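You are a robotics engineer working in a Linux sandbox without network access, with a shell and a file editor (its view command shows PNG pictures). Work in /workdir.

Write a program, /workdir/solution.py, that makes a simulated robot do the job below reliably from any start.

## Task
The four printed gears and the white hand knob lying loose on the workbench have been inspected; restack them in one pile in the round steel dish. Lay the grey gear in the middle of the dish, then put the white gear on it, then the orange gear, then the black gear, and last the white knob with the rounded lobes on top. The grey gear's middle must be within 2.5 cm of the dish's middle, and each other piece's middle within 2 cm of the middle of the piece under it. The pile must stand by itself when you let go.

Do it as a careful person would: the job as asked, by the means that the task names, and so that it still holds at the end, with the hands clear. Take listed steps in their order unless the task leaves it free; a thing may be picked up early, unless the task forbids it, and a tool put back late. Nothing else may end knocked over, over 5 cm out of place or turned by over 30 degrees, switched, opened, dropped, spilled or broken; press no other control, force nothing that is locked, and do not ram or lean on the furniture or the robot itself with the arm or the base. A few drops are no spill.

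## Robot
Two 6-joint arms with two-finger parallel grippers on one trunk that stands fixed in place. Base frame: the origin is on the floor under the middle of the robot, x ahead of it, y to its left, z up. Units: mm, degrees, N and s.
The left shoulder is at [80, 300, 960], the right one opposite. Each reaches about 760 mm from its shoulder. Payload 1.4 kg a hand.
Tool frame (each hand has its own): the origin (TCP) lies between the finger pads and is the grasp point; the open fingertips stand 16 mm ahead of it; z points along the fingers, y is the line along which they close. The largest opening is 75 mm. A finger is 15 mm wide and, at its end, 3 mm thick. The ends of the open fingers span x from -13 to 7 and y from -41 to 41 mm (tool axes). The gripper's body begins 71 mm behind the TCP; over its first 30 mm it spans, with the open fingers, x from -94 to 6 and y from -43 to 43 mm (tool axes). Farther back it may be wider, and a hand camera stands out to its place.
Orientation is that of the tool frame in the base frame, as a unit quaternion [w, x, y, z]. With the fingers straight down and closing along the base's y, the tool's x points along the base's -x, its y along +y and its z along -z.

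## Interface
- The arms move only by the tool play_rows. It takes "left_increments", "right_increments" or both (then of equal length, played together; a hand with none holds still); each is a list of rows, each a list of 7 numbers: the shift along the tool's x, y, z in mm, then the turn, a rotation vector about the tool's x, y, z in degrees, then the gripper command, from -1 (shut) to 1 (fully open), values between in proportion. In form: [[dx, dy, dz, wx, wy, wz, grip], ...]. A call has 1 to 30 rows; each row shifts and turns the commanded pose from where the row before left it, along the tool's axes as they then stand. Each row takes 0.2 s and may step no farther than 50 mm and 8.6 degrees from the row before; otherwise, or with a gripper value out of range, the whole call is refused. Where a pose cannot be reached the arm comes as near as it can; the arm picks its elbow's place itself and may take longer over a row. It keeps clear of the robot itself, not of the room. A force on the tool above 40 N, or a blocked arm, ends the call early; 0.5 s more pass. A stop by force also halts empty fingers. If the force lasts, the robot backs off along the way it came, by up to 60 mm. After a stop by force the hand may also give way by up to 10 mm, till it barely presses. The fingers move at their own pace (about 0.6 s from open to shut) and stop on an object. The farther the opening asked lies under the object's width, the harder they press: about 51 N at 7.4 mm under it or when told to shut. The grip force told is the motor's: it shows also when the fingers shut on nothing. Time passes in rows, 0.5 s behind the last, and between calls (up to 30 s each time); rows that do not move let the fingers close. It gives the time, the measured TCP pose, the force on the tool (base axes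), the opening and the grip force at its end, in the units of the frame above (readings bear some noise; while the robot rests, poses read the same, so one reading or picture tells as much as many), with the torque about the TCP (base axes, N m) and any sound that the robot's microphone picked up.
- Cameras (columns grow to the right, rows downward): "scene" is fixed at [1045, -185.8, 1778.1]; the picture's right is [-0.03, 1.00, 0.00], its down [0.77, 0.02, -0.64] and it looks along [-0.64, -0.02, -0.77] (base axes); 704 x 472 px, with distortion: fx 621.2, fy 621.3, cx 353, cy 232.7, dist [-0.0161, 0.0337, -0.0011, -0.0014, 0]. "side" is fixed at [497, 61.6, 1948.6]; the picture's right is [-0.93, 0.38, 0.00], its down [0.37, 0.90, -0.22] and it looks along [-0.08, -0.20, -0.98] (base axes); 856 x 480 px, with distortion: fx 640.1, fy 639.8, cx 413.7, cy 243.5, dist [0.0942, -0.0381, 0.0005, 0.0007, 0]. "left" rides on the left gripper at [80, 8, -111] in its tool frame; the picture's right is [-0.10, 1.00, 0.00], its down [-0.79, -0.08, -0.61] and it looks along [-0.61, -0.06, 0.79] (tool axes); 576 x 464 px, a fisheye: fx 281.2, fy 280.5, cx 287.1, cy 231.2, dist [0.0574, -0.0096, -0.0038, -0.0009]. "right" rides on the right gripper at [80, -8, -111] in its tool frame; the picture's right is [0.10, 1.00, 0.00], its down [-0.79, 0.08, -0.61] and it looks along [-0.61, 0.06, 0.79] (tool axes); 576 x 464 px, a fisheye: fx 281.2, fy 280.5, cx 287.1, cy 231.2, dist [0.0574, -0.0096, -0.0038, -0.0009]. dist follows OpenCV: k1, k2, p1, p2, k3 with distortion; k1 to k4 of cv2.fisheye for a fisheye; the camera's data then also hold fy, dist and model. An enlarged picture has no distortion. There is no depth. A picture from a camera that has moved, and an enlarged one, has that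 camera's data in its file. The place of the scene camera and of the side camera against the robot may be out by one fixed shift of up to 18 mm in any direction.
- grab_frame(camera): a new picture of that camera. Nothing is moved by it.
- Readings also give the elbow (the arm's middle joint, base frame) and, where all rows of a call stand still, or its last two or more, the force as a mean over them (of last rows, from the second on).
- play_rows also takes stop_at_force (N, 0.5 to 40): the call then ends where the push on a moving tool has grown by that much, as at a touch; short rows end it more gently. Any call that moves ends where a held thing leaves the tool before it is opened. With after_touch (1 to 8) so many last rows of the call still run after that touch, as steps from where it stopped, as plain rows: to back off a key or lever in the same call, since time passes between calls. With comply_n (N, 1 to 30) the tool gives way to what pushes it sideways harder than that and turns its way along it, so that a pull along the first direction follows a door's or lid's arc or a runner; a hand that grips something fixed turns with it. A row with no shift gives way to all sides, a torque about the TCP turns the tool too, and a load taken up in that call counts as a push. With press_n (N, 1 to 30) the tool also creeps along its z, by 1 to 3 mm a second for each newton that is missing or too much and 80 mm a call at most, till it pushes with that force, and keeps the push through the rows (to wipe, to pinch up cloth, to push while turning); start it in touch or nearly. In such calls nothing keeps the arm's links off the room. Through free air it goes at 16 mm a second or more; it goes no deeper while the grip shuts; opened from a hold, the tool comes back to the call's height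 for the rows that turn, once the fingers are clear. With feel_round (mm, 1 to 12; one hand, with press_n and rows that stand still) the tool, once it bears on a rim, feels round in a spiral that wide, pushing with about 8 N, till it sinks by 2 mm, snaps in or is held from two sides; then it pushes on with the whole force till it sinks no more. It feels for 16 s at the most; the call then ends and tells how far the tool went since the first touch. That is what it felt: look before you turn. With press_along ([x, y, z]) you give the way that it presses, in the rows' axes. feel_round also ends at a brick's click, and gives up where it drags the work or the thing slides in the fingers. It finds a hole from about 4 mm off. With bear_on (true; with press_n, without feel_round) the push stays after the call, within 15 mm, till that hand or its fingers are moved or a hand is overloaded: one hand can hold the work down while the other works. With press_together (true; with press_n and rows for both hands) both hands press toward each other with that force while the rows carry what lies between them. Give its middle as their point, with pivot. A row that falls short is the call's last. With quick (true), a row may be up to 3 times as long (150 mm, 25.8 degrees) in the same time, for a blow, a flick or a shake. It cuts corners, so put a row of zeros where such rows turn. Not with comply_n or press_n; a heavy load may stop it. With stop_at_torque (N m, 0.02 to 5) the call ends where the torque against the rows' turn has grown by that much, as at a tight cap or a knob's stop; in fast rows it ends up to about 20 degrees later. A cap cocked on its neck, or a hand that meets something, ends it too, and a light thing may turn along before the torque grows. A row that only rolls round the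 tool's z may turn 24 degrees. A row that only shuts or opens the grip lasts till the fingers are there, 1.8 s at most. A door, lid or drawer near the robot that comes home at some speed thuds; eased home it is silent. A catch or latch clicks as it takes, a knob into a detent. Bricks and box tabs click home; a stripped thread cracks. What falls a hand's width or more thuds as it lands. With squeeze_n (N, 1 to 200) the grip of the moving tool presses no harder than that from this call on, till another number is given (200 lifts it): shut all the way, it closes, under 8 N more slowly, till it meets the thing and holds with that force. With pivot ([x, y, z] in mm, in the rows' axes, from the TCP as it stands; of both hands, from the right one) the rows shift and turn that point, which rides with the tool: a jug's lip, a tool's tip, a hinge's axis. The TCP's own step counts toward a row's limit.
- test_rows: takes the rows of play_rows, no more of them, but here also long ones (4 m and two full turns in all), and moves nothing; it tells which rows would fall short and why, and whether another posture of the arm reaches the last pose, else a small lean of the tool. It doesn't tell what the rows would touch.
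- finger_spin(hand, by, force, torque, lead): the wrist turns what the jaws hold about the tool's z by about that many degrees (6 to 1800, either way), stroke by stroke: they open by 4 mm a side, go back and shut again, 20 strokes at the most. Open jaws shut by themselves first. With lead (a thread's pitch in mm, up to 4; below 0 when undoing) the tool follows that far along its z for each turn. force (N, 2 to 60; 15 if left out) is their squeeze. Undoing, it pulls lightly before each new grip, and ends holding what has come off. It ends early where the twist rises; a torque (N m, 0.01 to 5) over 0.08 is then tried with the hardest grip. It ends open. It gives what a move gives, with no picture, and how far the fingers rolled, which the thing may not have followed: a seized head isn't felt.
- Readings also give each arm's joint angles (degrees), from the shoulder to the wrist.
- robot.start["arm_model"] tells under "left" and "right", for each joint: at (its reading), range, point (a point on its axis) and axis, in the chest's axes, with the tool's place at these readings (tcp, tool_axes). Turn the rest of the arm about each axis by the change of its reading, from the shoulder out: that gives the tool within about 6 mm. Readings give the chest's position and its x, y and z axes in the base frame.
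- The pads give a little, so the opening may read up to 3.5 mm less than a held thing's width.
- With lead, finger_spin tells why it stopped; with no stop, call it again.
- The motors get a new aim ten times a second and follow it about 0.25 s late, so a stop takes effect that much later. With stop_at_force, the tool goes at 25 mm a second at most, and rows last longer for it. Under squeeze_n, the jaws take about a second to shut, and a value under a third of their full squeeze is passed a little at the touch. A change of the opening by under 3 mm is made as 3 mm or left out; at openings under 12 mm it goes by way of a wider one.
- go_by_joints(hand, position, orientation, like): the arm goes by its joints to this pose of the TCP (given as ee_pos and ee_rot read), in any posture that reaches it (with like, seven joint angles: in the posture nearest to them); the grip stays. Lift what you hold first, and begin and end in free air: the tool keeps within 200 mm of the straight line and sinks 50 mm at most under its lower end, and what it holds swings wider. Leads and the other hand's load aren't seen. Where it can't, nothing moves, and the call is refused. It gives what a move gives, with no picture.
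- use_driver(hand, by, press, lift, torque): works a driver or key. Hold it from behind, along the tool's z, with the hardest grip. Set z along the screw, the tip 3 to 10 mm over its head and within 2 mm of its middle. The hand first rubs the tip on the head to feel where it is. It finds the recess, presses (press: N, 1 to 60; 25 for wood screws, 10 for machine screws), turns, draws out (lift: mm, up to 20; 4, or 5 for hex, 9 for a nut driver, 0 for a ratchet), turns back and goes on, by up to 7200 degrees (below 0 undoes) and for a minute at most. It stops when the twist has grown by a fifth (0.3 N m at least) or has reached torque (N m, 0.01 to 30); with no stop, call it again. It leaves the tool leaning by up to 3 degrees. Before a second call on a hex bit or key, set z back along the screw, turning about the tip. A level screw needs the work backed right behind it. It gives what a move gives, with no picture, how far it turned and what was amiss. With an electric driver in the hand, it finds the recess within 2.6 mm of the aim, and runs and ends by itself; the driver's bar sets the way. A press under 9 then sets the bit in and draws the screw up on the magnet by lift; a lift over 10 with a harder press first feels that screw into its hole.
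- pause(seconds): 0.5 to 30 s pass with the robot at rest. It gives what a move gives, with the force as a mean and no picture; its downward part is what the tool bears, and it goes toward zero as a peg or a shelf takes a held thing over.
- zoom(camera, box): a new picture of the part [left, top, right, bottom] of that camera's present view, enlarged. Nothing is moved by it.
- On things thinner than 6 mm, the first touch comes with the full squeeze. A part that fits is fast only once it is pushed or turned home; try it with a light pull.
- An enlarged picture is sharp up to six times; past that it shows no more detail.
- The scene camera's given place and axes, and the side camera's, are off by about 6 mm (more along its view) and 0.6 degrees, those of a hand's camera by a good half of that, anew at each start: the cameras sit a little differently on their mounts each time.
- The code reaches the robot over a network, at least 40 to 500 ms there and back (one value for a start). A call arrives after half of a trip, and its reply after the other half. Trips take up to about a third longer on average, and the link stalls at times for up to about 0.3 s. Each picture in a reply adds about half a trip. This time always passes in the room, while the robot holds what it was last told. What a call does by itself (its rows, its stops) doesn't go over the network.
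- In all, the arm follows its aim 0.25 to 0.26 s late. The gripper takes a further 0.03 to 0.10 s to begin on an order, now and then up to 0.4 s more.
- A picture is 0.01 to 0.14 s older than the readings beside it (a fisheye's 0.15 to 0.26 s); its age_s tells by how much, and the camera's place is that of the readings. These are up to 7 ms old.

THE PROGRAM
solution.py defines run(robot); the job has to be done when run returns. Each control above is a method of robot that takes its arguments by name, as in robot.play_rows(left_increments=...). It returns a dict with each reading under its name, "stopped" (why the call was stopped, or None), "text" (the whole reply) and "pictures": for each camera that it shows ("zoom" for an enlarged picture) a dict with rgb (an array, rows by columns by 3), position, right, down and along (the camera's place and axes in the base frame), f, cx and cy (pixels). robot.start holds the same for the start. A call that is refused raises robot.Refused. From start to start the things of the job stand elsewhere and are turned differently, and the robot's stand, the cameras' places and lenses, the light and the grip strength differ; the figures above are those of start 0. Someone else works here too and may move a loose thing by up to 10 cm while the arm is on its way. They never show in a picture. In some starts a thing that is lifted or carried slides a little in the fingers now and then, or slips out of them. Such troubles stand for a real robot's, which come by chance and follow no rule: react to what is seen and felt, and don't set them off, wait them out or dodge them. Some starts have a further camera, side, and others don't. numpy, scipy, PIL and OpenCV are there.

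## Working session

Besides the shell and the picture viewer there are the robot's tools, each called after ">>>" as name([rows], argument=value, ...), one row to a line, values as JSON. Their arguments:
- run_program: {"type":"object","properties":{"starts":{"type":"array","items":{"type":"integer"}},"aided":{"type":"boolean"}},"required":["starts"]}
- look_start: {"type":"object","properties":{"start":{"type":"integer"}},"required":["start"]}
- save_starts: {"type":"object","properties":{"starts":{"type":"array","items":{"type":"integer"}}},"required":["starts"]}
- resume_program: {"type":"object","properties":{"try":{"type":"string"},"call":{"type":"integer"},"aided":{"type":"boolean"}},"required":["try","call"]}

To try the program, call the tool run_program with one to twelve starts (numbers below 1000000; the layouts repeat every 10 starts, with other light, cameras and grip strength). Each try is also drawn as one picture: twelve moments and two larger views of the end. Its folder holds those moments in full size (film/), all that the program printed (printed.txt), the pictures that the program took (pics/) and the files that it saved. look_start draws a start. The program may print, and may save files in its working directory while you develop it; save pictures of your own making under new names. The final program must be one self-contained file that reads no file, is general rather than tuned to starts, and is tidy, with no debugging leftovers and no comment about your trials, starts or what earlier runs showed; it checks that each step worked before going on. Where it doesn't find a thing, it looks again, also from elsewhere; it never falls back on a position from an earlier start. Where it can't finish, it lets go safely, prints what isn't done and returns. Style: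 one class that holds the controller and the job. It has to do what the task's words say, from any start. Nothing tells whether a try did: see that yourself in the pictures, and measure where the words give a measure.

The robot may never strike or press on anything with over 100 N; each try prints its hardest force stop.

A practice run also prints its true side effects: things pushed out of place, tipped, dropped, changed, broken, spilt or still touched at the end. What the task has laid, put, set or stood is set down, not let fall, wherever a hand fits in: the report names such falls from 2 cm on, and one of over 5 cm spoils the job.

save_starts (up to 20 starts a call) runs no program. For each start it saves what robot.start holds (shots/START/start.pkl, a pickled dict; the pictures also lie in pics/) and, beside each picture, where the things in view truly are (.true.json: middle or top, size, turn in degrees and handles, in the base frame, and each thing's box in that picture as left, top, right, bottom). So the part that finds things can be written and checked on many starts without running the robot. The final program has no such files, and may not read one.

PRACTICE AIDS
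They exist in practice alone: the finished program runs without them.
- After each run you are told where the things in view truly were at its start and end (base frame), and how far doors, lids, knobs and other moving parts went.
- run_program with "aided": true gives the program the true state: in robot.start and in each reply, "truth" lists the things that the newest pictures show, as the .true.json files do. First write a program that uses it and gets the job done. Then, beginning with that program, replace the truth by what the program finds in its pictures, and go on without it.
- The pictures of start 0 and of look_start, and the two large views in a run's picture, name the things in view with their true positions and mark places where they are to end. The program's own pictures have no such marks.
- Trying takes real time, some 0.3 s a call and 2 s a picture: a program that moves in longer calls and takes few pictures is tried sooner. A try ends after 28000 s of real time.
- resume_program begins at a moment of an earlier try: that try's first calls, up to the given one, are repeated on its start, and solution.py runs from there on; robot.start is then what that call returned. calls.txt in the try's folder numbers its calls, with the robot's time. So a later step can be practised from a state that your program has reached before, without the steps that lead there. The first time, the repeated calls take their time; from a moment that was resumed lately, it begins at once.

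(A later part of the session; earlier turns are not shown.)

>>> run_program(starts=[20100,31211,42322,53433,64544,75655,86766,97877,108988,219099,330101,441213])

```text
start 20100: the program ran to its end; ended at 353 s after 207 calls; force stops 0; side effects: none; picture: runs/018_start20100/film.png
truly, at the start (base frame, mm): printed gear middle [505.0, -297.0, 931.0], turned -49.0 degrees; scrap dish middle [419.0, -115.0, 941.0], turned 35.0 degrees; printed gear middle [565.0, -186.0, 931.0], turned -4.0 degrees; printed gear middle [501.0, 27.0, 931.0], turned -47.0 degrees; printed gear middle [669.0, -433.0, 931.0], turned 29.0 degrees; printed knob middle [593.0, -1.0, 934.0], turned -57.0 degrees; top bench drawer middle [631.0, -260.0, 743.0], slid to 0.0 (shut 0.0, open 380.0); middle bench drawer middle [631.0, -260.0, 603.0], slid to 0.0 (shut 0.0, open 380.0)
truly, at the end (base frame, mm): printed gear middle [417.0, -115.0, 945.0], turned -23.0 degrees; scrap dish middle [419.0, -115.0, 941.0], turned 35.0 degrees; printed gear middle [416.0, -114.0, 967.0], turned -2.0 degrees; printed gear middle [417.0, -114.0, 989.0], turned -32.0 degrees; printed gear middle [417.0, -114.0, 1011.0], turned 67.0 degrees; printed knob middle [416.0, -113.0, 1036.0], turned -76.0 degrees
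truly, parts that move: top bench drawer slides from 0 (shut) to 380 (open) mm: 0 at the start, 0 to 0 on the way, 0 at the end; middle bench drawer slides from 0 (shut) to 380 (open) mm: 0 at the start, 0 to 0 on the way, 0 at the end; cleaner pump slides from 0 (shut) to 13 (open) mm: -0 at the start, -0 to -0 on the way, -0 at the end
Done: the pile stands in the dish.

start 31211: the program ran to its end; ended at 394 s after 218 calls; force stops 0; side effects: none; picture: runs/018_start31211/film.png
truly, at the start (base frame, mm): printed gear middle [544.0, -22.0, 931.0], turned -89.0 degrees; scrap dish middle [411.0, 88.0, 941.0], turned -40.0 degrees; printed gear middle [600.0, 47.0, 931.0], turned 125.0 degrees; printed gear middle [565.0, 203.0, 931.0], turned -109.0 degrees; printed gear middle [709.0, -140.0, 931.0], turned -161.0 degrees; printed knob middle [680.0, 228.0, 934.0], turned 175.0 degrees; cross screwdriver middle [675.0, 67.0, 719.0], turned -47.0 degrees; top bench drawer middle [666.0, -13.0, 743.0], slid to 0.0 (shut 0.0, open 380.0)
truly, at the end (base frame, mm): printed gear middle [411.0, 88.0, 945.0], turned -71.0 degrees; scrap dish middle [411.0, 88.0, 941.0], turned -40.0 degrees; printed gear middle [411.0, 88.0, 967.0], turned 140.0 degrees; printed gear middle [412.0, 87.0, 989.0], turned -129.0 degrees; printed gear middle [412.0, 88.0, 1011.0], turned -126.0 degrees; printed knob middle [412.0, 88.0, 1036.0], turned 150.0 degrees
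truly, parts that move: top bench drawer slides from 0 (shut) to 380 (open) mm: 0 at the start, 0 to 0 on the way, 0 at the end; middle bench drawer slides from 0 (shut) to 380 (open) mm: 0 at the start, 0 to 0 on the way, 0 at the end; cleaner pump slides from 0 (shut) to 13 (open) mm: -0 at the start, -0 to -0 on the way, -0 at the end
Done: the pile stands in the dish.

start 42322: the program ran to its end; ended at 295 s after 203 calls; force stops 0; side effects: none; picture: runs/018_start42322/film.png
truly, at the start (base frame, mm): printed gear middle [475.0, -361.0, 931.0], turned -71.0 degrees; scrap dish middle [391.0, -234.0, 941.0], turned -123.0 degrees; printed gear middle [585.0, -205.0, 931.0], turned 94.0 degrees; printed gear middle [453.0, -21.0, 931.0], turned 11.0 degrees; printed gear middle [651.0, -403.0, 931.0], turned -33.0 degrees; printed knob middle [553.0, -79.0, 934.0], turned -6.0 degrees; top bench drawer middle [595.0, -296.0, 743.0], slid to 0.0 (shut 0.0, open 380.0); middle bench drawer middle [595.0, -296.0, 603.0], slid to 0.0 (shut 0.0, open 380.0)
truly, at the end (base frame, mm): printed gear middle [391.0, -234.0, 945.0], turned -54.0 degrees; scrap dish middle [391.0, -234.0, 941.0], turned -123.0 degrees; printed gear middle [393.0, -234.0, 967.0], turned 95.0 degrees; printed gear middle [393.0, -235.0, 989.0], turned 0.0 degrees; printed gear middle [393.0, -235.0, 1011.0], turned -12.0 degrees; printed knob middle [392.0, -235.0, 1036.0], turned 5.0 degrees; pliers middle [494.0, -286.0, 712.0], turned -40.0 degrees
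truly, parts that move: top bench drawer slides from 0 (shut) to 380 (open) mm: 0 at the start, 0 to 0 on the way, 0 at the end; middle bench drawer slides from 0 (shut) to 380 (open) mm: 0 at the start, 0 to 0 on the way, 0 at the end; cleaner pump slides from 0 (shut) to 13 (open) mm: -0 at the start, -0 to -0 on the way, -0 at the end
Done: the pile stands in the dish.

start 53433: the program ran to its end; ended at 345 s after 201 calls; force stops 0; side effects: none; picture: runs/018_start53433/film.png
truly, at the start (base frame, mm): printed gear middle [544.0, 165.0, 931.0], turned 146.0 degrees; scrap dish middle [479.0, 312.0, 941.0], turned 57.0 degrees; printed gear middle [697.0, 304.0, 931.0], turned 139.0 degrees; printed gear middle [559.0, 523.0, 931.0], turned 38.0 degrees; printed gear middle [672.0, 63.0, 931.0], turned -78.0 degrees; printed knob middle [617.0, 406.0, 934.0], turned 140.0 degrees
truly, at the end (base frame, mm): printed gear middle [479.0, 311.0, 945.0], turned 162.0 degrees; scrap dish middle [479.0, 312.0, 941.0], turned 57.0 degrees; printed gear middle [480.0, 311.0, 967.0], turned 164.0 degrees; printed gear middle [480.0, 312.0, 989.0], turned 16.0 degrees; printed gear middle [480.0, 313.0, 1011.0], turned -55.0 degrees; printed knob middle [480.0, 311.0, 1036.0], turned 154.0 degrees
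truly, parts that move: top bench drawer slides from 0 (shut) to 380 (open) mm: 0 at the start, 0 to 0 on the way, 0 at the end; middle bench drawer slides from 0 (shut) to 380 (open) mm: 0 at the start, 0 to 0 on the way, 0 at the end; cleaner pump slides from 0 (shut) to 13 (open) mm: -0 at the start, -0 to -0 on the way, -0 at the end
Done: the pile stands in the dish.

start 64544: the program ran to its end; ended at 283 s after 198 calls; force stops 0; side effects: none; picture: runs/018_start64544/film.png
truly, at the start (base frame, mm): printed gear middle [487.0, -319.0, 931.0], turned 99.0 degrees; scrap dish middle [389.0, -151.0, 941.0], turned 124.0 degrees; printed gear middle [605.0, -278.0, 931.0], turned 102.0 degrees; printed gear middle [530.0, -21.0, 931.0], turned -62.0 degrees; printed gear middle [631.0, -419.0, 931.0], turned -46.0 degrees; printed knob middle [609.0, -91.0, 934.0], turned -31.0 degrees; top bench drawer middle [595.0, -296.0, 743.0], slid to 0.0 (shut 0.0, open 380.0); middle bench drawer middle [595.0, -296.0, 603.0], slid to 0.0 (shut 0.0, open 380.0)
truly, at the end (base frame, mm): printed gear middle [389.0, -153.0, 945.0], turned 125.0 degrees; scrap dish middle [389.0, -151.0, 941.0], turned 124.0 degrees; printed gear middle [390.0, -152.0, 967.0], turned 124.0 degrees; printed gear middle [391.0, -152.0, 989.0], turned -55.0 degrees; printed gear middle [392.0, -152.0, 1011.0], turned -10.0 degrees; printed knob middle [393.0, -152.0, 1036.0], turned -51.0 degrees; pliers middle [494.0, -286.0, 712.0], turned -40.0 degrees
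truly, parts that move: top bench drawer slides from 0 (shut) to 380 (open) mm: 0 at the start, 0 to 0 on the way, 0 at the end; middle bench drawer slides from 0 (shut) to 380 (open) mm: 0 at the start, 0 to 0 on the way, 0 at the end; cleaner pump slides from 0 (shut) to 13 (open) mm: -0 at the start, -0 to -0 on the way, -0 at the end
Done: the pile stands in the dish.

start 75655: the program ran to its end; ended at 314 s after 208 calls; force stops 0; side effects: none; picture: runs/018_start75655/film.png
truly, at the start (base frame, mm): printed gear middle [465.0, -371.0, 931.0], turned 54.0 degrees; scrap dish middle [362.0, -208.0, 941.0], turned -48.0 degrees; printed gear middle [556.0, -214.0, 931.0], turned 75.0 degrees; printed gear middle [545.0, 67.0, 931.0], turned 126.0 degrees; printed gear middle [677.0, -390.0, 931.0], turned 92.0 degrees; printed knob middle [533.0, -41.0, 934.0], turned 25.0 degrees; top bench drawer middle [595.0, -296.0, 743.0], slid to 0.0 (shut 0.0, open 380.0); middle bench drawer middle [595.0, -296.0, 603.0], slid to 0.0 (shut 0.0, open 380.0)
truly, at the end (base frame, mm): printed gear middle [360.0, -210.0, 945.0], turned 80.0 degrees; scrap dish middle [362.0, -208.0, 941.0], turned -48.0 degrees; printed gear middle [360.0, -209.0, 967.0], turned 81.0 degrees; printed gear middle [360.0, -209.0, 989.0], turned 104.0 degrees; printed gear middle [360.0, -209.0, 1011.0], turned 114.0 degrees; printed knob middle [360.0, -210.0, 1036.0], turned 25.0 degrees
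truly, parts that move: top bench drawer slides from 0 (shut) to 380 (open) mm: 0 at the start, 0 to 0 on the way, 0 at the end; middle bench drawer slides from 0 (shut) to 380 (open) mm: 0 at the start, 0 to 0 on the way, 0 at the end; cleaner pump slides from 0 (shut) to 13 (open) mm: -0 at the start, -0 to -0 on the way, -0 at the end; desk lamp switch slides from 0 (shut) to 2 (open) mm: -0 at the start, -0 to -0 on the way, -0 at the end
Done: the pile stands in the dish.

start 86766: the program ran to its end; ended at 326 s after 203 calls; force stops 0; side effects: none; picture: runs/018_start86766/film.png
truly, at the start (base frame, mm): printed gear middle [481.0, -325.0, 931.0], turned -135.0 degrees; scrap dish middle [375.0, -208.0, 941.0], turned -137.0 degrees; printed gear middle [547.0, -275.0, 931.0], turned -23.0 degrees; printed gear middle [491.0, -78.0, 931.0], turned -6.0 degrees; printed gear middle [634.0, -455.0, 931.0], turned 93.0 degrees; printed knob middle [594.0, -49.0, 934.0], turned -132.0 degrees; top bench drawer middle [595.0, -296.0, 743.0], slid to 0.0 (shut 0.0, open 380.0); middle bench drawer middle [595.0, -296.0, 603.0], slid to 0.0 (shut 0.0, open 380.0)
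truly, at the end (base frame, mm): printed gear middle [375.0, -209.0, 945.0], turned -126.0 degrees; scrap dish middle [375.0, -208.0, 941.0], turned -137.0 degrees; printed gear middle [376.0, -210.0, 967.0], turned -21.0 degrees; printed gear middle [376.0, -210.0, 989.0], turned -5.0 degrees; printed gear middle [377.0, -210.0, 1011.0], turned 125.0 degrees; printed knob middle [378.0, -212.0, 1036.0], turned -140.0 degrees; pliers middle [494.0, -286.0, 712.0], turned -40.0 degrees; top bench drawer middle [595.0, -296.0, 743.0], slid to 0.0 (shut 0.0, open 380.0)
truly, parts that move: top bench drawer slides from 0 (shut) to 380 (open) mm: 0 at the start, 0 to 0 on the way, 0 at the end; middle bench drawer slides from 0 (shut) to 380 (open) mm: 0 at the start, 0 to 0 on the way, 0 at the end; cleaner pump slides from 0 (shut) to 13 (open) mm: -0 at the start, -0 to -0 on the way, -0 at the end
Done: the pile stands in the dish.

start 97877: the program ran to its end; ended at 320 s after 205 calls; force stops 0; side effects: none; picture: runs/018_start97877/film.png
truly, at the start (base frame, mm): printed gear middle [554.0, -305.0, 931.0], turned -153.0 degrees; scrap dish middle [443.0, -159.0, 941.0], turned -54.0 degrees; printed gear middle [609.0, -244.0, 931.0], turned -46.0 degrees; printed gear middle [527.0, -36.0, 931.0], turned 112.0 degrees; printed gear middle [704.0, -374.0, 931.0], turned 157.0 degrees; printed knob middle [651.0, -28.0, 934.0], turned 47.0 degrees; top bench drawer middle [666.0, -296.0, 743.0], slid to 0.0 (shut 0.0, open 380.0)
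truly, at the end (base frame, mm): printed gear middle [442.0, -160.0, 945.0], turned -146.0 degrees; scrap dish middle [443.0, -159.0, 941.0], turned -54.0 degrees; printed gear middle [442.0, -160.0, 967.0], turned 12.0 degrees; printed gear middle [443.0, -160.0, 989.0], turned 114.0 degrees; printed gear middle [444.0, -159.0, 1011.0], turned -178.0 degrees; printed knob middle [446.0, -159.0, 1036.0], turned 54.0 degrees
truly, parts that move: top bench drawer slides from 0 (shut) to 380 (open) mm: 0 at the start, 0 to 0 on the way, 0 at the end; middle bench drawer slides from 0 (shut) to 380 (open) mm: 0 at the start, 0 to 0 on the way, 0 at the end; cleaner pump slides from 0 (shut) to 13 (open) mm: -0 at the start, -0 to -0 on the way, -0 at the end; desk lamp switch slides from 0 (shut) to 2 (open) mm: -0 at the start, -0 to -0 on the way, -0 at the end
Setback: the white gear is not where it was.
Done: the pile stands in the dish.

start 108988: the program ran to its end; ended at 346 s after 204 calls; force stops 0; side effects: none; picture: runs/018_start108988/film.png
truly, at the start (base frame, mm): printed gear middle [553.0, -346.0, 931.0], turned 123.0 degrees; scrap dish middle [461.0, -165.0, 941.0], turned -56.0 degrees; printed gear middle [665.0, -231.0, 931.0], turned 93.0 degrees; printed gear middle [542.0, 2.0, 931.0], turned 49.0 degrees; printed gear middle [645.0, -383.0, 931.0], turned 76.0 degrees; printed knob middle [634.0, -6.0, 934.0], turned 129.0 degrees; top bench drawer middle [666.0, -296.0, 743.0], slid to 0.0 (shut 0.0, open 380.0)
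truly, at the end (base frame, mm): printed gear middle [460.0, -166.0, 945.0], turned 147.0 degrees; scrap dish middle [461.0, -165.0, 941.0], turned -56.0 degrees; printed gear middle [459.0, -166.0, 967.0], turned 93.0 degrees; printed gear middle [460.0, -167.0, 989.0], turned 48.0 degrees; printed gear middle [460.0, -166.0, 1011.0], turned 101.0 degrees; printed knob middle [461.0, -167.0, 1036.0], turned 144.0 degrees
truly, parts that move: top bench drawer slides from 0 (shut) to 380 (open) mm: 0 at the start, 0 to 0 on the way, 0 at the end; middle bench drawer slides from 0 (shut) to 380 (open) mm: 0 at the start, 0 to 0 on the way, 0 at the end; cleaner pump slides from 0 (shut) to 13 (open) mm: -0 at the start, -0 to -0 on the way, -0 at the end; desk lamp switch slides from 0 (shut) to 2 (open) mm: -0 at the start, -0 to -0 on the way, -0 at the end
Done: the pile stands in the dish.

start 219099: the program ran to its end; ended at 377 s after 230 calls; force stops 0; side effects: none; picture: runs/018_start219099/film.png
truly, at the start (base frame, mm): printed gear middle [524.0, -353.0, 931.0], turned -23.0 degrees; scrap dish middle [392.0, -142.0, 941.0], turned 45.0 degrees; printed gear middle [602.0, -252.0, 931.0], turned -71.0 degrees; printed gear middle [468.0, -33.0, 931.0], turned 137.0 degrees; printed gear middle [654.0, -425.0, 931.0], turned 111.0 degrees; printed knob middle [580.0, -16.0, 934.0], turned 10.0 degrees; top bench drawer middle [595.0, -296.0, 743.0], slid to 0.0 (shut 0.0, open 380.0); middle bench drawer middle [595.0, -296.0, 603.0], slid to 0.0 (shut 0.0, open 380.0)
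truly, at the end (base frame, mm): printed gear middle [391.0, -144.0, 945.0], turned 10.0 degrees; scrap dish middle [392.0, -142.0, 941.0], turned 45.0 degrees; printed gear middle [391.0, -143.0, 967.0], turned -47.0 degrees; printed gear middle [391.0, -143.0, 989.0], turned 129.0 degrees; printed gear middle [391.0, -143.0, 1011.0], turned 149.0 degrees; printed knob middle [390.0, -143.0, 1036.0], turned -11.0 degrees; pliers middle [494.0, -286.0, 712.0], turned -40.0 degrees; top bench drawer middle [595.0, -296.0, 743.0], slid to 0.0 (shut 0.0, open 380.0)
truly, parts that move: top bench drawer slides from 0 (shut) to 380 (open) mm: 0 at the start, 0 to 0 on the way, 0 at the end; middle bench drawer slides from 0 (shut) to 380 (open) mm: 0 at the start, 0 to 0 on the way, 0 at the end; cleaner pump slides from 0 (shut) to 13 (open) mm: -0 at the start, -0 to -0 on the way, -0 at the end; desk lamp switch slides from 0 (shut) to 2 (open) mm: -0 at the start, -0 to -0 on the way, -0 at the end
Setback: the white gear is not where it was.
Done: the pile stands in the dish.

start 330101: the program ran to its end; ended at 403 s after 208 calls; force stops 0; side effects: none; picture: runs/018_start330101/film.png
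truly, at the start (base frame, mm): printed gear middle [544.0, -22.0, 931.0], turned -89.0 degrees; scrap dish middle [411.0, 88.0, 941.0], turned -40.0 degrees; printed gear middle [600.0, 47.0, 931.0], turned 125.0 degrees; printed gear middle [565.0, 203.0, 931.0], turned -109.0 degrees; printed gear middle [709.0, -140.0, 931.0], turned -161.0 degrees; printed knob middle [680.0, 228.0, 934.0], turned 175.0 degrees; cross screwdriver middle [675.0, 67.0, 719.0], turned -47.0 degrees; top bench drawer middle [666.0, -13.0, 743.0], slid to 0.0 (shut 0.0, open 380.0)
truly, at the end (base frame, mm): printed gear middle [409.0, 88.0, 945.0], turned -71.0 degrees; scrap dish middle [411.0, 88.0, 941.0], turned -40.0 degrees; printed gear middle [410.0, 86.0, 967.0], turned 143.0 degrees; printed gear middle [411.0, 86.0, 989.0], turned -129.0 degrees; printed gear middle [412.0, 88.0, 1011.0], turned -127.0 degrees; printed knob middle [411.0, 87.0, 1036.0], turned 150.0 degrees
truly, parts that move: top bench drawer slides from 0 (shut) to 380 (open) mm: 0 at the start, 0 to 0 on the way, 0 at the end; middle bench drawer slides from 0 (shut) to 380 (open) mm: 0 at the start, 0 to 0 on the way, 0 at the end; cleaner pump slides from 0 (shut) to 13 (open) mm: -0 at the start, -0 to -0 on the way, -0 at the end
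Done: the pile stands in the dish.

start 441213: the program ran to its end; ended at 418 s after 230 calls; force stops 0; side effects: none; picture: runs/018_start441213/film.png
truly, at the start (base frame, mm): printed gear middle [544.0, 165.0, 931.0], turned 146.0 degrees; scrap dish middle [479.0, 312.0, 941.0], turned 57.0 degrees; printed gear middle [697.0, 304.0, 931.0], turned 139.0 degrees; printed gear middle [559.0, 523.0, 931.0], turned 38.0 degrees; printed gear middle [672.0, 63.0, 931.0], turned -78.0 degrees; printed knob middle [617.0, 406.0, 934.0], turned 140.0 degrees
truly, at the end (base frame, mm): printed gear middle [483.0, 312.0, 945.0], turned 158.0 degrees; scrap dish middle [479.0, 312.0, 941.0], turned 57.0 degrees; printed gear middle [485.0, 312.0, 967.0], turned 104.0 degrees; printed gear middle [485.0, 312.0, 989.0], turned 15.0 degrees; printed gear middle [485.0, 313.0, 1011.0], turned -55.0 degrees; printed knob middle [485.0, 313.0, 1036.0], turned 155.0 degrees
truly, parts that move: top bench drawer slides from 0 (shut) to 380 (open) mm: 0 at the start, 0 to 0 on the way, 0 at the end; middle bench drawer slides from 0 (shut) to 380 (open) mm: 0 at the start, 0 to 0 on the way, 0 at the end; cleaner pump slides from 0 (shut) to 13 (open) mm: -0 at the start, -0 to -0 on the way, -0 at the end
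Setback: the grey gear is not where it was.
Done: the pile stands in the dish.
```

>>> run_program(starts=[500170,511281,522392,533403,644514,655625,766736,777847,888958,899069,900172,987657])

```text
start 500170: the program ran to its end; ended at 311 s after 208 calls; force stops 0; side effects: none; picture: runs/019_start500170/film.png
truly, at the start (base frame, mm): printed gear middle [505.0, -297.0, 931.0], turned -49.0 degrees; scrap dish middle [419.0, -115.0, 941.0], turned 35.0 degrees; printed gear middle [565.0, -186.0, 931.0], turned -4.0 degrees; printed gear middle [501.0, 27.0, 931.0], turned -47.0 degrees; printed gear middle [669.0, -433.0, 931.0], turned 29.0 degrees; printed knob middle [593.0, -1.0, 934.0], turned -57.0 degrees; top bench drawer middle [631.0, -260.0, 743.0], slid to 0.0 (shut 0.0, open 380.0); middle bench drawer middle [631.0, -260.0, 603.0], slid to 0.0 (shut 0.0, open 380.0)
truly, at the end (base frame, mm): printed gear middle [419.0, -114.0, 945.0], turned -20.0 degrees; scrap dish middle [419.0, -115.0, 941.0], turned 35.0 degrees; printed gear middle [420.0, -114.0, 967.0], turned 0.0 degrees; printed gear middle [422.0, -113.0, 989.0], turned -33.0 degrees; printed gear middle [424.0, -112.0, 1011.0], turned 70.0 degrees; printed knob middle [424.0, -112.0, 1036.0], turned -78.0 degrees
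truly, parts that move: top bench drawer slides from 0 (shut) to 380 (open) mm: 0 at the start, 0 to 0 on the way, 0 at the end; middle bench drawer slides from 0 (shut) to 380 (open) mm: 0 at the start, 0 to 0 on the way, 0 at the end; cleaner pump slides from 0 (shut) to 13 (open) mm: -0 at the start, -0 to -0 on the way, -0 at the end
Done: the pile stands in the dish.

start 511281: the program ran to its end; ended at 397 s after 230 calls; force stops 0; side effects: none; picture: runs/019_start511281/film.png
truly, at the start (base frame, mm): printed gear middle [544.0, -22.0, 931.0], turned -89.0 degrees; scrap dish middle [411.0, 88.0, 941.0], turned -40.0 degrees; printed gear middle [600.0, 47.0, 931.0], turned 125.0 degrees; printed gear middle [565.0, 203.0, 931.0], turned -109.0 degrees; printed gear middle [709.0, -140.0, 931.0], turned -161.0 degrees; printed knob middle [680.0, 228.0, 934.0], turned 175.0 degrees; cross screwdriver middle [675.0, 67.0, 719.0], turned -47.0 degrees; top bench drawer middle [666.0, -13.0, 743.0], slid to 0.0 (shut 0.0, open 380.0)
truly, at the end (base frame, mm): printed gear middle [409.0, 87.0, 945.0], turned -71.0 degrees; scrap dish middle [411.0, 88.0, 941.0], turned -40.0 degrees; printed gear middle [409.0, 88.0, 967.0], turned 140.0 degrees; printed gear middle [411.0, 87.0, 989.0], turned -130.0 degrees; printed gear middle [411.0, 87.0, 1011.0], turned -127.0 degrees; printed knob middle [411.0, 86.0, 1036.0], turned 151.0 degrees
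truly, parts that move: top bench drawer slides from 0 (shut) to 380 (open) mm: 0 at the start, 0 to 0 on the way, 0 at the end; middle bench drawer slides from 0 (shut) to 380 (open) mm: 0 at the start, 0 to 0 on the way, 0 at the end; cleaner pump slides from 0 (shut) to 13 (open) mm: -0 at the start, -0 to -0 on the way, -0 at the end
Setback: the white gear is not where it was.
Done: the pile stands in the dish.

start 522392: the program ran to its end; ended at 318 s after 208 calls; force stops 0; side effects: none; picture: runs/019_start522392/film.png
truly, at the start (base frame, mm): printed gear middle [475.0, -361.0, 931.0], turned -71.0 degrees; scrap dish middle [391.0, -234.0, 941.0], turned -123.0 degrees; printed gear middle [585.0, -205.0, 931.0], turned 94.0 degrees; printed gear middle [453.0, -21.0, 931.0], turned 11.0 degrees; printed gear middle [651.0, -403.0, 931.0], turned -33.0 degrees; printed knob middle [553.0, -79.0, 934.0], turned -6.0 degrees; top bench drawer middle [595.0, -296.0, 743.0], slid to 0.0 (shut 0.0, open 380.0); middle bench drawer middle [595.0, -296.0, 603.0], slid to 0.0 (shut 0.0, open 380.0)
truly, at the end (base frame, mm): printed gear middle [390.0, -234.0, 945.0], turned -51.0 degrees; scrap dish middle [391.0, -234.0, 941.0], turned -123.0 degrees; printed gear middle [389.0, -235.0, 967.0], turned 96.0 degrees; printed gear middle [390.0, -235.0, 989.0], turned -1.0 degrees; printed gear middle [390.0, -234.0, 1011.0], turned -12.0 degrees; printed knob middle [389.0, -235.0, 1036.0], turned 6.0 degrees; pliers middle [494.0, -286.0, 712.0], turned -40.0 degrees; top bench drawer middle [595.0, -296.0, 743.0], slid to 0.0 (shut 0.0, open 380.0)
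truly, parts that move: top bench drawer slides from 0 (shut) to 380 (open) mm: 0 at the start, 0 to 0 on the way, 0 at the end; middle bench drawer slides from 0 (shut) to 380 (open) mm: 0 at the start, 0 to 0 on the way, 0 at the end; cleaner pump slides from 0 (shut) to 13 (open) mm: -0 at the start, -0 to -0 on the way, -0 at the end
Done: the pile stands in the dish.

start 533403: the program ran to its end; ended at 495 s after 205 calls; force stops 0; side effects: none; picture: runs/019_start533403/film.png
truly, at the start (base frame, mm): printed gear middle [544.0, 165.0, 931.0], turned 146.0 degrees; scrap dish middle [479.0, 312.0, 941.0], turned 57.0 degrees; printed gear middle [697.0, 304.0, 931.0], turned 139.0 degrees; printed gear middle [559.0, 523.0, 931.0], turned 38.0 degrees; printed gear middle [672.0, 63.0, 931.0], turned -78.0 degrees; printed knob middle [617.0, 406.0, 934.0], turned 140.0 degrees
truly, at the end (base frame, mm): printed gear middle [538.0, 305.0, 945.0], turned 162.0 degrees; scrap dish middle [541.0, 304.0, 941.0], turned 55.0 degrees; printed gear middle [697.0, 304.0, 931.0], turned 139.0 degrees; printed gear middle [559.0, 523.0, 931.0], turned 38.0 degrees; printed gear middle [672.0, 63.0, 931.0], turned -78.0 degrees; printed knob middle [617.0, 406.0, 934.0], turned 140.0 degrees
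truly, parts that move: top bench drawer slides from 0 (shut) to 380 (open) mm: 0 at the start, 0 to 0 on the way, 0 at the end; middle bench drawer slides from 0 (shut) to 380 (open) mm: 0 at the start, 0 to 0 on the way, 0 at the end; cleaner pump slides from 0 (shut) to 13 (open) mm: -0 at the start, -0 to -0 on the way, -0 at the end
Setback: the dish is not where it was.
Setback: the grey gear seems to have been moved.
Setback: the grey gear seems to have been moved.
Setback: the grey gear seems to have been moved.
Setback: the grey gear seems to have been moved.
Setback: the grey gear seems to have been moved.
Setback: the grey gear seems to have been moved.
Setback: the grey gear seems to have been moved.
Setback: the grey gear seems to have been moved.
Setback: the grey gear seems to have been moved.
Not done: still to be stacked: white gear, orange gear, black gear, knob.

start 644514: the program ran to its end; ended at 377 s after 198 calls; force stops 0; side effects: none; picture: runs/019_start644514/film.png
truly, at the start (base frame, mm): printed gear middle [487.0, -319.0, 931.0], turned 99.0 degrees; scrap dish middle [389.0, -151.0, 941.0], turned 124.0 degrees; printed gear middle [605.0, -278.0, 931.0], turned 102.0 degrees; printed gear middle [530.0, -21.0, 931.0], turned -62.0 degrees; printed gear middle [631.0, -419.0, 931.0], turned -46.0 degrees; printed knob middle [609.0, -91.0, 934.0], turned -31.0 degrees; top bench drawer middle [595.0, -296.0, 743.0], slid to 0.0 (shut 0.0, open 380.0); middle bench drawer middle [595.0, -296.0, 603.0], slid to 0.0 (shut 0.0, open 380.0)
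truly, at the end (base frame, mm): printed gear middle [387.0, -152.0, 945.0], turned 125.0 degrees; scrap dish middle [389.0, -151.0, 941.0], turned 124.0 degrees; printed gear middle [386.0, -152.0, 967.0], turned 123.0 degrees; printed gear middle [387.0, -153.0, 989.0], turned -56.0 degrees; printed gear middle [387.0, -152.0, 1011.0], turned -11.0 degrees; printed knob middle [387.0, -152.0, 1036.0], turned -52.0 degrees; pliers middle [494.0, -286.0, 712.0], turned -40.0 degrees
truly, parts that move: top bench drawer slides from 0 (shut) to 380 (open) mm: 0 at the start, 0 to 0 on the way, 0 at the end; middle bench drawer slides from 0 (shut) to 380 (open) mm: 0 at the start, 0 to 0 on the way, 0 at the end; cleaner pump slides from 0 (shut) to 13 (open) mm: -0 at the start, -0 to -0 on the way, -0 at the end
Done: the pile stands in the dish.

start 655625: the program ran to its end; ended at 390 s after 208 calls; force stops 0; side effects: none; picture: runs/019_start655625/film.png
truly, at the start (base frame, mm): printed gear middle [465.0, -371.0, 931.0], turned 54.0 degrees; scrap dish middle [362.0, -208.0, 941.0], turned -48.0 degrees; printed gear middle [556.0, -214.0, 931.0], turned 75.0 degrees; printed gear middle [545.0, 67.0, 931.0], turned 126.0 degrees; printed gear middle [677.0, -390.0, 931.0], turned 92.0 degrees; printed knob middle [533.0, -41.0, 934.0], turned 25.0 degrees; top bench drawer middle [595.0, -296.0, 743.0], slid to 0.0 (shut 0.0, open 380.0); middle bench drawer middle [595.0, -296.0, 603.0], slid to 0.0 (shut 0.0, open 380.0)
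truly, at the end (base frame, mm): printed gear middle [361.0, -210.0, 945.0], turned 82.0 degrees; scrap dish middle [362.0, -208.0, 941.0], turned -48.0 degrees; printed gear middle [362.0, -210.0, 967.0], turned 83.0 degrees; printed gear middle [362.0, -211.0, 989.0], turned 107.0 degrees; printed gear middle [362.0, -211.0, 1011.0], turned 117.0 degrees; printed knob middle [362.0, -211.0, 1036.0], turned 38.0 degrees
truly, parts that move: top bench drawer slides from 0 (shut) to 380 (open) mm: 0 at the start, 0 to 0 on the way, 0 at the end; middle bench drawer slides from 0 (shut) to 380 (open) mm: 0 at the start, 0 to 0 on the way, 0 at the end; cleaner pump slides from 0 (shut) to 13 (open) mm: -0 at the start, -0 to -0 on the way, -0 at the end; desk lamp switch slides from 0 (shut) to 2 (open) mm: -0 at the start, -0 to -0 on the way, -0 at the end
Done: the pile stands in the dish.

start 766736: the program ran to its end; ended at 286 s after 204 calls; force stops 0; side effects: none; picture: runs/019_start766736/film.png
truly, at the start (base frame, mm): printed gear middle [481.0, -325.0, 931.0], turned -135.0 degrees; scrap dish middle [375.0, -208.0, 941.0], turned -137.0 degrees; printed gear middle [547.0, -275.0, 931.0], turned -23.0 degrees; printed gear middle [491.0, -78.0, 931.0], turned -6.0 degrees; printed gear middle [634.0, -455.0, 931.0], turned 93.0 degrees; printed knob middle [594.0, -49.0, 934.0], turned -132.0 degrees; top bench drawer middle [595.0, -296.0, 743.0], slid to 0.0 (shut 0.0, open 380.0); middle bench drawer middle [595.0, -296.0, 603.0], slid to 0.0 (shut 0.0, open 380.0)
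truly, at the end (base frame, mm): printed gear middle [373.0, -210.0, 945.0], turned -126.0 degrees; scrap dish middle [375.0, -208.0, 941.0], turned -137.0 degrees; printed gear middle [374.0, -211.0, 967.0], turned -10.0 degrees; printed gear middle [375.0, -211.0, 989.0], turned -5.0 degrees; printed gear middle [375.0, -211.0, 1011.0], turned 123.0 degrees; printed knob middle [374.0, -212.0, 1036.0], turned -140.0 degrees; pliers middle [494.0, -286.0, 712.0], turned -40.0 degrees; top bench drawer middle [595.0, -296.0, 743.0], slid to 0.0 (shut 0.0, open 380.0)
truly, parts that move: top bench drawer slides from 0 (shut) to 380 (open) mm: 0 at the start, 0 to 0 on the way, 0 at the end; middle bench drawer slides from 0 (shut) to 380 (open) mm: 0 at the start, 0 to 0 on the way, 0 at the end; cleaner pump slides from 0 (shut) to 13 (open) mm: -0 at the start, -0 to -0 on the way, -0 at the end
Done: the pile stands in the dish.

start 777847: the program ran to its end; ended at 396 s after 203 calls; force stops 0; side effects: none; picture: runs/019_start777847/film.png
truly, at the start (base frame, mm): printed gear middle [554.0, -305.0, 931.0], turned -153.0 degrees; scrap dish middle [443.0, -159.0, 941.0], turned -54.0 degrees; printed gear middle [609.0, -244.0, 931.0], turned -46.0 degrees; printed gear middle [527.0, -36.0, 931.0], turned 112.0 degrees; printed gear middle [704.0, -374.0, 931.0], turned 157.0 degrees; printed knob middle [651.0, -28.0, 934.0], turned 47.0 degrees; top bench drawer middle [666.0, -296.0, 743.0], slid to 0.0 (shut 0.0, open 380.0)
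truly, at the end (base frame, mm): printed gear middle [442.0, -160.0, 945.0], turned -145.0 degrees; scrap dish middle [443.0, -159.0, 941.0], turned -54.0 degrees; printed gear middle [443.0, -160.0, 967.0], turned -44.0 degrees; printed gear middle [443.0, -161.0, 989.0], turned 115.0 degrees; printed gear middle [443.0, -160.0, 1011.0], turned -177.0 degrees; printed knob middle [444.0, -160.0, 1036.0], turned 67.0 degrees
truly, parts that move: top bench drawer slides from 0 (shut) to 380 (open) mm: 0 at the start, 0 to 0 on the way, 0 at the end; middle bench drawer slides from 0 (shut) to 380 (open) mm: 0 at the start, 0 to 0 on the way, 0 at the end; cleaner pump slides from 0 (shut) to 13 (open) mm: -0 at the start, -0 to -0 on the way, -0 at the end; desk lamp switch slides from 0 (shut) to 2 (open) mm: -0 at the start, -0 to -0 on the way, -0 at the end
Done: the pile stands in the dish.

start 888958: the program ran to its end; ended at 277 s after 198 calls; force stops 0; side effects: none; picture: runs/019_start888958/film.png
truly, at the start (base frame, mm): printed gear middle [553.0, -346.0, 931.0], turned 123.0 degrees; scrap dish middle [461.0, -165.0, 941.0], turned -56.0 degrees; printed gear middle [665.0, -231.0, 931.0], turned 93.0 degrees; printed gear middle [542.0, 2.0, 931.0], turned 49.0 degrees; printed gear middle [645.0, -383.0, 931.0], turned 76.0 degrees; printed knob middle [634.0, -6.0, 934.0], turned 129.0 degrees; top bench drawer middle [666.0, -296.0, 743.0], slid to 0.0 (shut 0.0, open 380.0)
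truly, at the end (base frame, mm): printed gear middle [460.0, -167.0, 945.0], turned 148.0 degrees; scrap dish middle [461.0, -165.0, 941.0], turned -56.0 degrees; printed gear middle [461.0, -167.0, 967.0], turned 93.0 degrees; printed gear middle [461.0, -168.0, 989.0], turned 47.0 degrees; printed gear middle [462.0, -168.0, 1011.0], turned 102.0 degrees; printed knob middle [463.0, -169.0, 1036.0], turned 132.0 degrees
truly, parts that move: top bench drawer slides from 0 (shut) to 380 (open) mm: 0 at the start, 0 to 0 on the way, 0 at the end; middle bench drawer slides from 0 (shut) to 380 (open) mm: 0 at the start, 0 to 0 on the way, 0 at the end; cleaner pump slides from 0 (shut) to 13 (open) mm: -0 at the start, -0 to -0 on the way, -0 at the end; desk lamp switch slides from 0 (shut) to 2 (open) mm: -0 at the start, -0 to -0 on the way, -0 at the end
Done: the pile stands in the dish.

start 899069: the program ran to its end; ended at 376 s after 229 calls; force stops 0; side effects: none; picture: runs/019_start899069/film.png
truly, at the start (base frame, mm): printed gear middle [524.0, -353.0, 931.0], turned -23.0 degrees; scrap dish middle [392.0, -142.0, 941.0], turned 45.0 degrees; printed gear middle [602.0, -252.0, 931.0], turned -71.0 degrees; printed gear middle [468.0, -33.0, 931.0], turned 137.0 degrees; printed gear middle [654.0, -425.0, 931.0], turned 111.0 degrees; printed knob middle [580.0, -16.0, 934.0], turned 10.0 degrees; top bench drawer middle [595.0, -296.0, 743.0], slid to 0.0 (shut 0.0, open 380.0); middle bench drawer middle [595.0, -296.0, 603.0], slid to 0.0 (shut 0.0, open 380.0)
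truly, at the end (base frame, mm): printed gear middle [391.0, -142.0, 945.0], turned 8.0 degrees; scrap dish middle [392.0, -142.0, 941.0], turned 45.0 degrees; printed gear middle [391.0, -142.0, 967.0], turned -52.0 degrees; printed gear middle [391.0, -142.0, 989.0], turned 118.0 degrees; printed gear middle [391.0, -142.0, 1011.0], turned 147.0 degrees; printed knob middle [390.0, -142.0, 1036.0], turned -21.0 degrees; pliers middle [494.0, -286.0, 712.0], turned -40.0 degrees
truly, parts that move: top bench drawer slides from 0 (shut) to 380 (open) mm: 0 at the start, 0 to 0 on the way, 0 at the end; middle bench drawer slides from 0 (shut) to 380 (open) mm: 0 at the start, 0 to 0 on the way, 0 at the end; cleaner pump slides from 0 (shut) to 13 (open) mm: -0 at the start, -0 to -0 on the way, -0 at the end; desk lamp switch slides from 0 (shut) to 2 (open) mm: -0 at the start, -0 to -0 on the way, -0 at the end
Setback: the knob is not where it was.
Done: the pile stands in the dish.

start 900172: the program ran to its end; ended at 285 s after 204 calls; force stops 0; side effects: none; picture: runs/019_start900172/film.png
truly, at the start (base frame, mm): printed gear middle [475.0, -361.0, 931.0], turned -71.0 degrees; scrap dish middle [391.0, -234.0, 941.0], turned -123.0 degrees; printed gear middle [585.0, -205.0, 931.0], turned 94.0 degrees; printed gear middle [453.0, -21.0, 931.0], turned 11.0 degrees; printed gear middle [651.0, -403.0, 931.0], turned -33.0 degrees; printed knob middle [553.0, -79.0, 934.0], turned -6.0 degrees; top bench drawer middle [595.0, -296.0, 743.0], slid to 0.0 (shut 0.0, open 380.0); middle bench drawer middle [595.0, -296.0, 603.0], slid to 0.0 (shut 0.0, open 380.0)
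truly, at the end (base frame, mm): printed gear middle [390.0, -235.0, 945.0], turned -49.0 degrees; scrap dish middle [391.0, -234.0, 941.0], turned -123.0 degrees; printed gear middle [391.0, -235.0, 967.0], turned 97.0 degrees; printed gear middle [392.0, -235.0, 989.0], turned -1.0 degrees; printed gear middle [393.0, -235.0, 1011.0], turned -10.0 degrees; printed knob middle [393.0, -238.0, 1036.0], turned 5.0 degrees; pliers middle [494.0, -286.0, 712.0], turned -40.0 degrees; top bench drawer middle [595.0, -296.0, 743.0], slid to 0.0 (shut 0.0, open 380.0)
truly, parts that move: top bench drawer slides from 0 (shut) to 380 (open) mm: 0 at the start, 0 to 0 on the way, 0 at the end; middle bench drawer slides from 0 (shut) to 380 (open) mm: 0 at the start, 0 to 0 on the way, 0 at the end; cleaner pump slides from 0 (shut) to 13 (open) mm: -0 at the start, -0 to -0 on the way, -0 at the end
Done: the pile stands in the dish.

start 987657: the program ran to its end; ended at 295 s after 210 calls; force stops 0; side effects: none; picture: runs/019_start987657/film.png
truly, at the start (base frame, mm): printed gear middle [554.0, -305.0, 931.0], turned -153.0 degrees; scrap dish middle [443.0, -159.0, 941.0], turned -54.0 degrees; printed gear middle [609.0, -244.0, 931.0], turned -46.0 degrees; printed gear middle [527.0, -36.0, 931.0], turned 112.0 degrees; printed gear middle [704.0, -374.0, 931.0], turned 157.0 degrees; printed knob middle [651.0, -28.0, 934.0], turned 47.0 degrees; top bench drawer middle [666.0, -296.0, 743.0], slid to 0.0 (shut 0.0, open 380.0)
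truly, at the end (base frame, mm): printed gear middle [443.0, -160.0, 945.0], turned -144.0 degrees; scrap dish middle [443.0, -159.0, 941.0], turned -54.0 degrees; printed gear middle [444.0, -160.0, 967.0], turned -44.0 degrees; printed gear middle [443.0, -161.0, 989.0], turned 115.0 degrees; printed gear middle [444.0, -160.0, 1011.0], turned -176.0 degrees; printed knob middle [447.0, -161.0, 1036.0], turned 68.0 degrees
truly, parts that move: top bench drawer slides from 0 (shut) to 380 (open) mm: 0 at the start, 0 to 0 on the way, 0 at the end; middle bench drawer slides from 0 (shut) to 380 (open) mm: 0 at the start, 0 to 0 on the way, 0 at the end; cleaner pump slides from 0 (shut) to 13 (open) mm: -0 at the start, -0 to -0 on the way, -0 at the end; desk lamp switch slides from 0 (shut) to 2 (open) mm: -0 at the start, -0 to -0 on the way, -0 at the end
Done: the pile stands in the dish.
```

```bash
cd /workdir; for d in $(grep -l Setback runs/01[89]_*/printed.txt | xargs -n1 dirname); do echo $d $(ls $d/pics | grep scene | grep png); done; cat mont.py; cmp solution.py v/final_v6.py && echo same
```

```text
runs/018_start219099 000_scene.png 008_scene.png 087_scene.png
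runs/018_start441213 000_scene.png 008_scene.png 030_scene.png
runs/018_start97877 000_scene.png 008_scene.png 070_scene.png
runs/019_start511281 000_scene.png 008_scene.png 072_scene.png
runs/019_start533403 000_scene.png 008_scene.png 049_scene.png 100_scene.png 120_scene.png 139_scene.png 157_scene.png 175_scene.png 193_scene.png 210_scene.png 227_scene.png
runs/019_start899069 000_scene.png 008_scene.png 205_scene.png
import sys,cv2,numpy as np
# mont.py out cols w files...
out,cols,w=sys.argv[1],int(sys.argv[2]),int(sys.argv[3])
ims=[]
for f in sys.argv[4:]:
    im=cv2.imread(f);im=cv2.resize(im,(w,int(im.shape[0]*w/im.shape[1])),interpolation=cv2.INTER_AREA)
    cv2.putText(im,f.split('/')[-1][:-4],(3,14),0,.5,(0,255,255),1);ims.append(im)
while len(ims)%cols: ims.append(np.zeros((1,w,3),np.uint8))
rows=[]
for j in range(0,len(ims),cols):
    h=max(i.shape[0] for i in ims[j:j+cols])
    rows.append(np.hstack([np.pad(i,((0,h-i.shape[0]),(0,0),(0,0))) for i in ims[j:j+cols]]))
cv2.imwrite(out,np.vstack(rows))
same
```

```bash
cd /workdir/runs/019_start533403; cut -c1-110 calls.txt | sed -n 28,100p | awk '{printf "%s | ", substr($0,1,44)} END{print ""}'; ls pics | grep png | grep -v "left\|right" | tr '\n' ' ' | cut -c1-700
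```

```text
28 55.6 s play_rows | 29 56.8 s play_rows | 30 58.1 s pause | 31 58.5 s zoom | 32 63.8 s play_rows | 33 65.1 s pause | 34 65.5 s zoom | 35 68.2 s pause | 36 69.4 s play_rows | 37 72.7 s play_rows | 38 73.1 s grab_frame | 39 78.6 s zoom | 40 79.3 s zoom | 41 80.1 s zoom | 42 81.1 s zoom | 43 82.2 s zoom | 44 83.2 s zoom | 45 84.3 s zoom | 46 85.4 s zoom | 47 86.6 s zoom | 48 87.5 s zoom | 49 88.4 s zoom | 50 92.1 s play_rows | 51 93.5 s pause | 52 93.8 s zoom | 53 96.8 s play_rows | 54 98.0 s play_rows | 55 99.4 s pause | 56 99.7 s zoom | 57 102.2 s play_rows | 58 103.2 s play_rows | 59 104.3 s play_rows | 60 105.3 s play_rows | 61 106.7 s pause | 62 107.0 s zoom | 63 109.9 s play_rows | 64 111.2 s play_rows | 65 112.4 s play_rows | 66 113.8 s pause | 67 114.1 s zoom | 68 119.0 s play_rows | 69 120.4 s pause | 70 120.7 s zoom | 71 129.5 s play_rows | 72 130.9 s pause | 73 131.2 s zoom | 74 135.7 s pause | 75 137.0 s play_rows | 76 143.2 s play_rows | 77 143.5 s zoom | 78 144.6 s zoom | 79 145.8 s grab_frame | 80 151.4 s zoom | 81 152.5 s zoom | 82 153.6 s zoom | 83 154.7 s zoom | 84 161.9 s play_rows | 85 163.3 s pause | 86 163.6 s zoom | 87 173.4 s play_rows | 88 174.7 s pause | 89 175.1 s zoom | 90 181.9 s pause | 91 183.2 s play_rows | 92 189.5 s play_rows | 93 189.8 s zoom | 94 190.8 s zoom | 95 192.0 s grab_frame | 96 197.7 s zoom | 97 198.8 s zoom | 98 199.7 s zoom | 99 200.7 s zoom | 100 207.7 s play_rows | 
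000_scene.png 000_side.png 008_scene.png 009_zoom.png 011_zoom.png 012_zoom.png 013_zoom.png 014_zoom.png 015_zoom.png 020_zoom.png 025_zoom.png 034_zoom.png 040_zoom.png 044_zoom.png 049_scene.png 050_zoom.png 052_zoom.png 053_zoom.png 054_zoom.png 055_zoom.png 056_zoom.png 057_zoom.png 059_zoom.png 060_zoom.png 061_zoom.png 062_zoom.png 066_zoom.png 071_zoom.png 078_zoom.png 084_zoom.png 088_zoom.png 092_zoom.png 097_zoom.png 098_zoom.png 100_scene.png 101_zoom.png 102_zoom.png 103_zoom.png 105_zoom.png 109_zoom.png 113_zoom.png 118_zoom.png 119_zoom.png 120_scene.png 121_zoom.png 122_zoom.png 123_zoom.png 124_zoom.png 128_zoom.png 132_zoom.png 137_zoom.png 138_zoom.png 139_scene.png 140_z
```

View /workdir/runs/019_start533403/film.png

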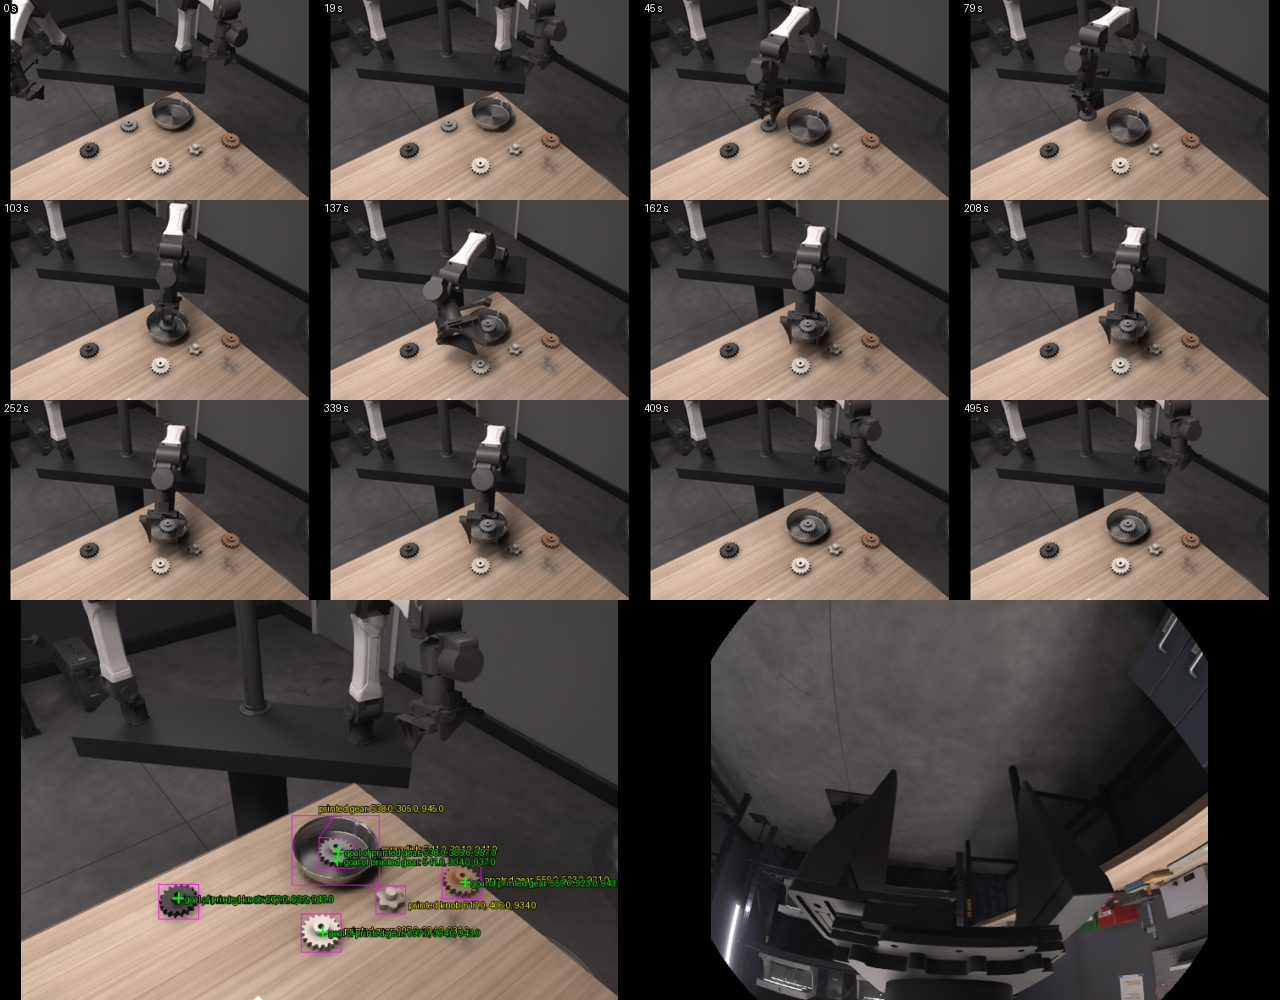

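```bash
cd /workdir; P=runs/019_start533403/pics; python3 mont.py v/m.png 4 300 $P/088_zoom.png $P/092_zoom.png $P/109_zoom.png $P/113_zoom.png
```

```text
(no output)
```

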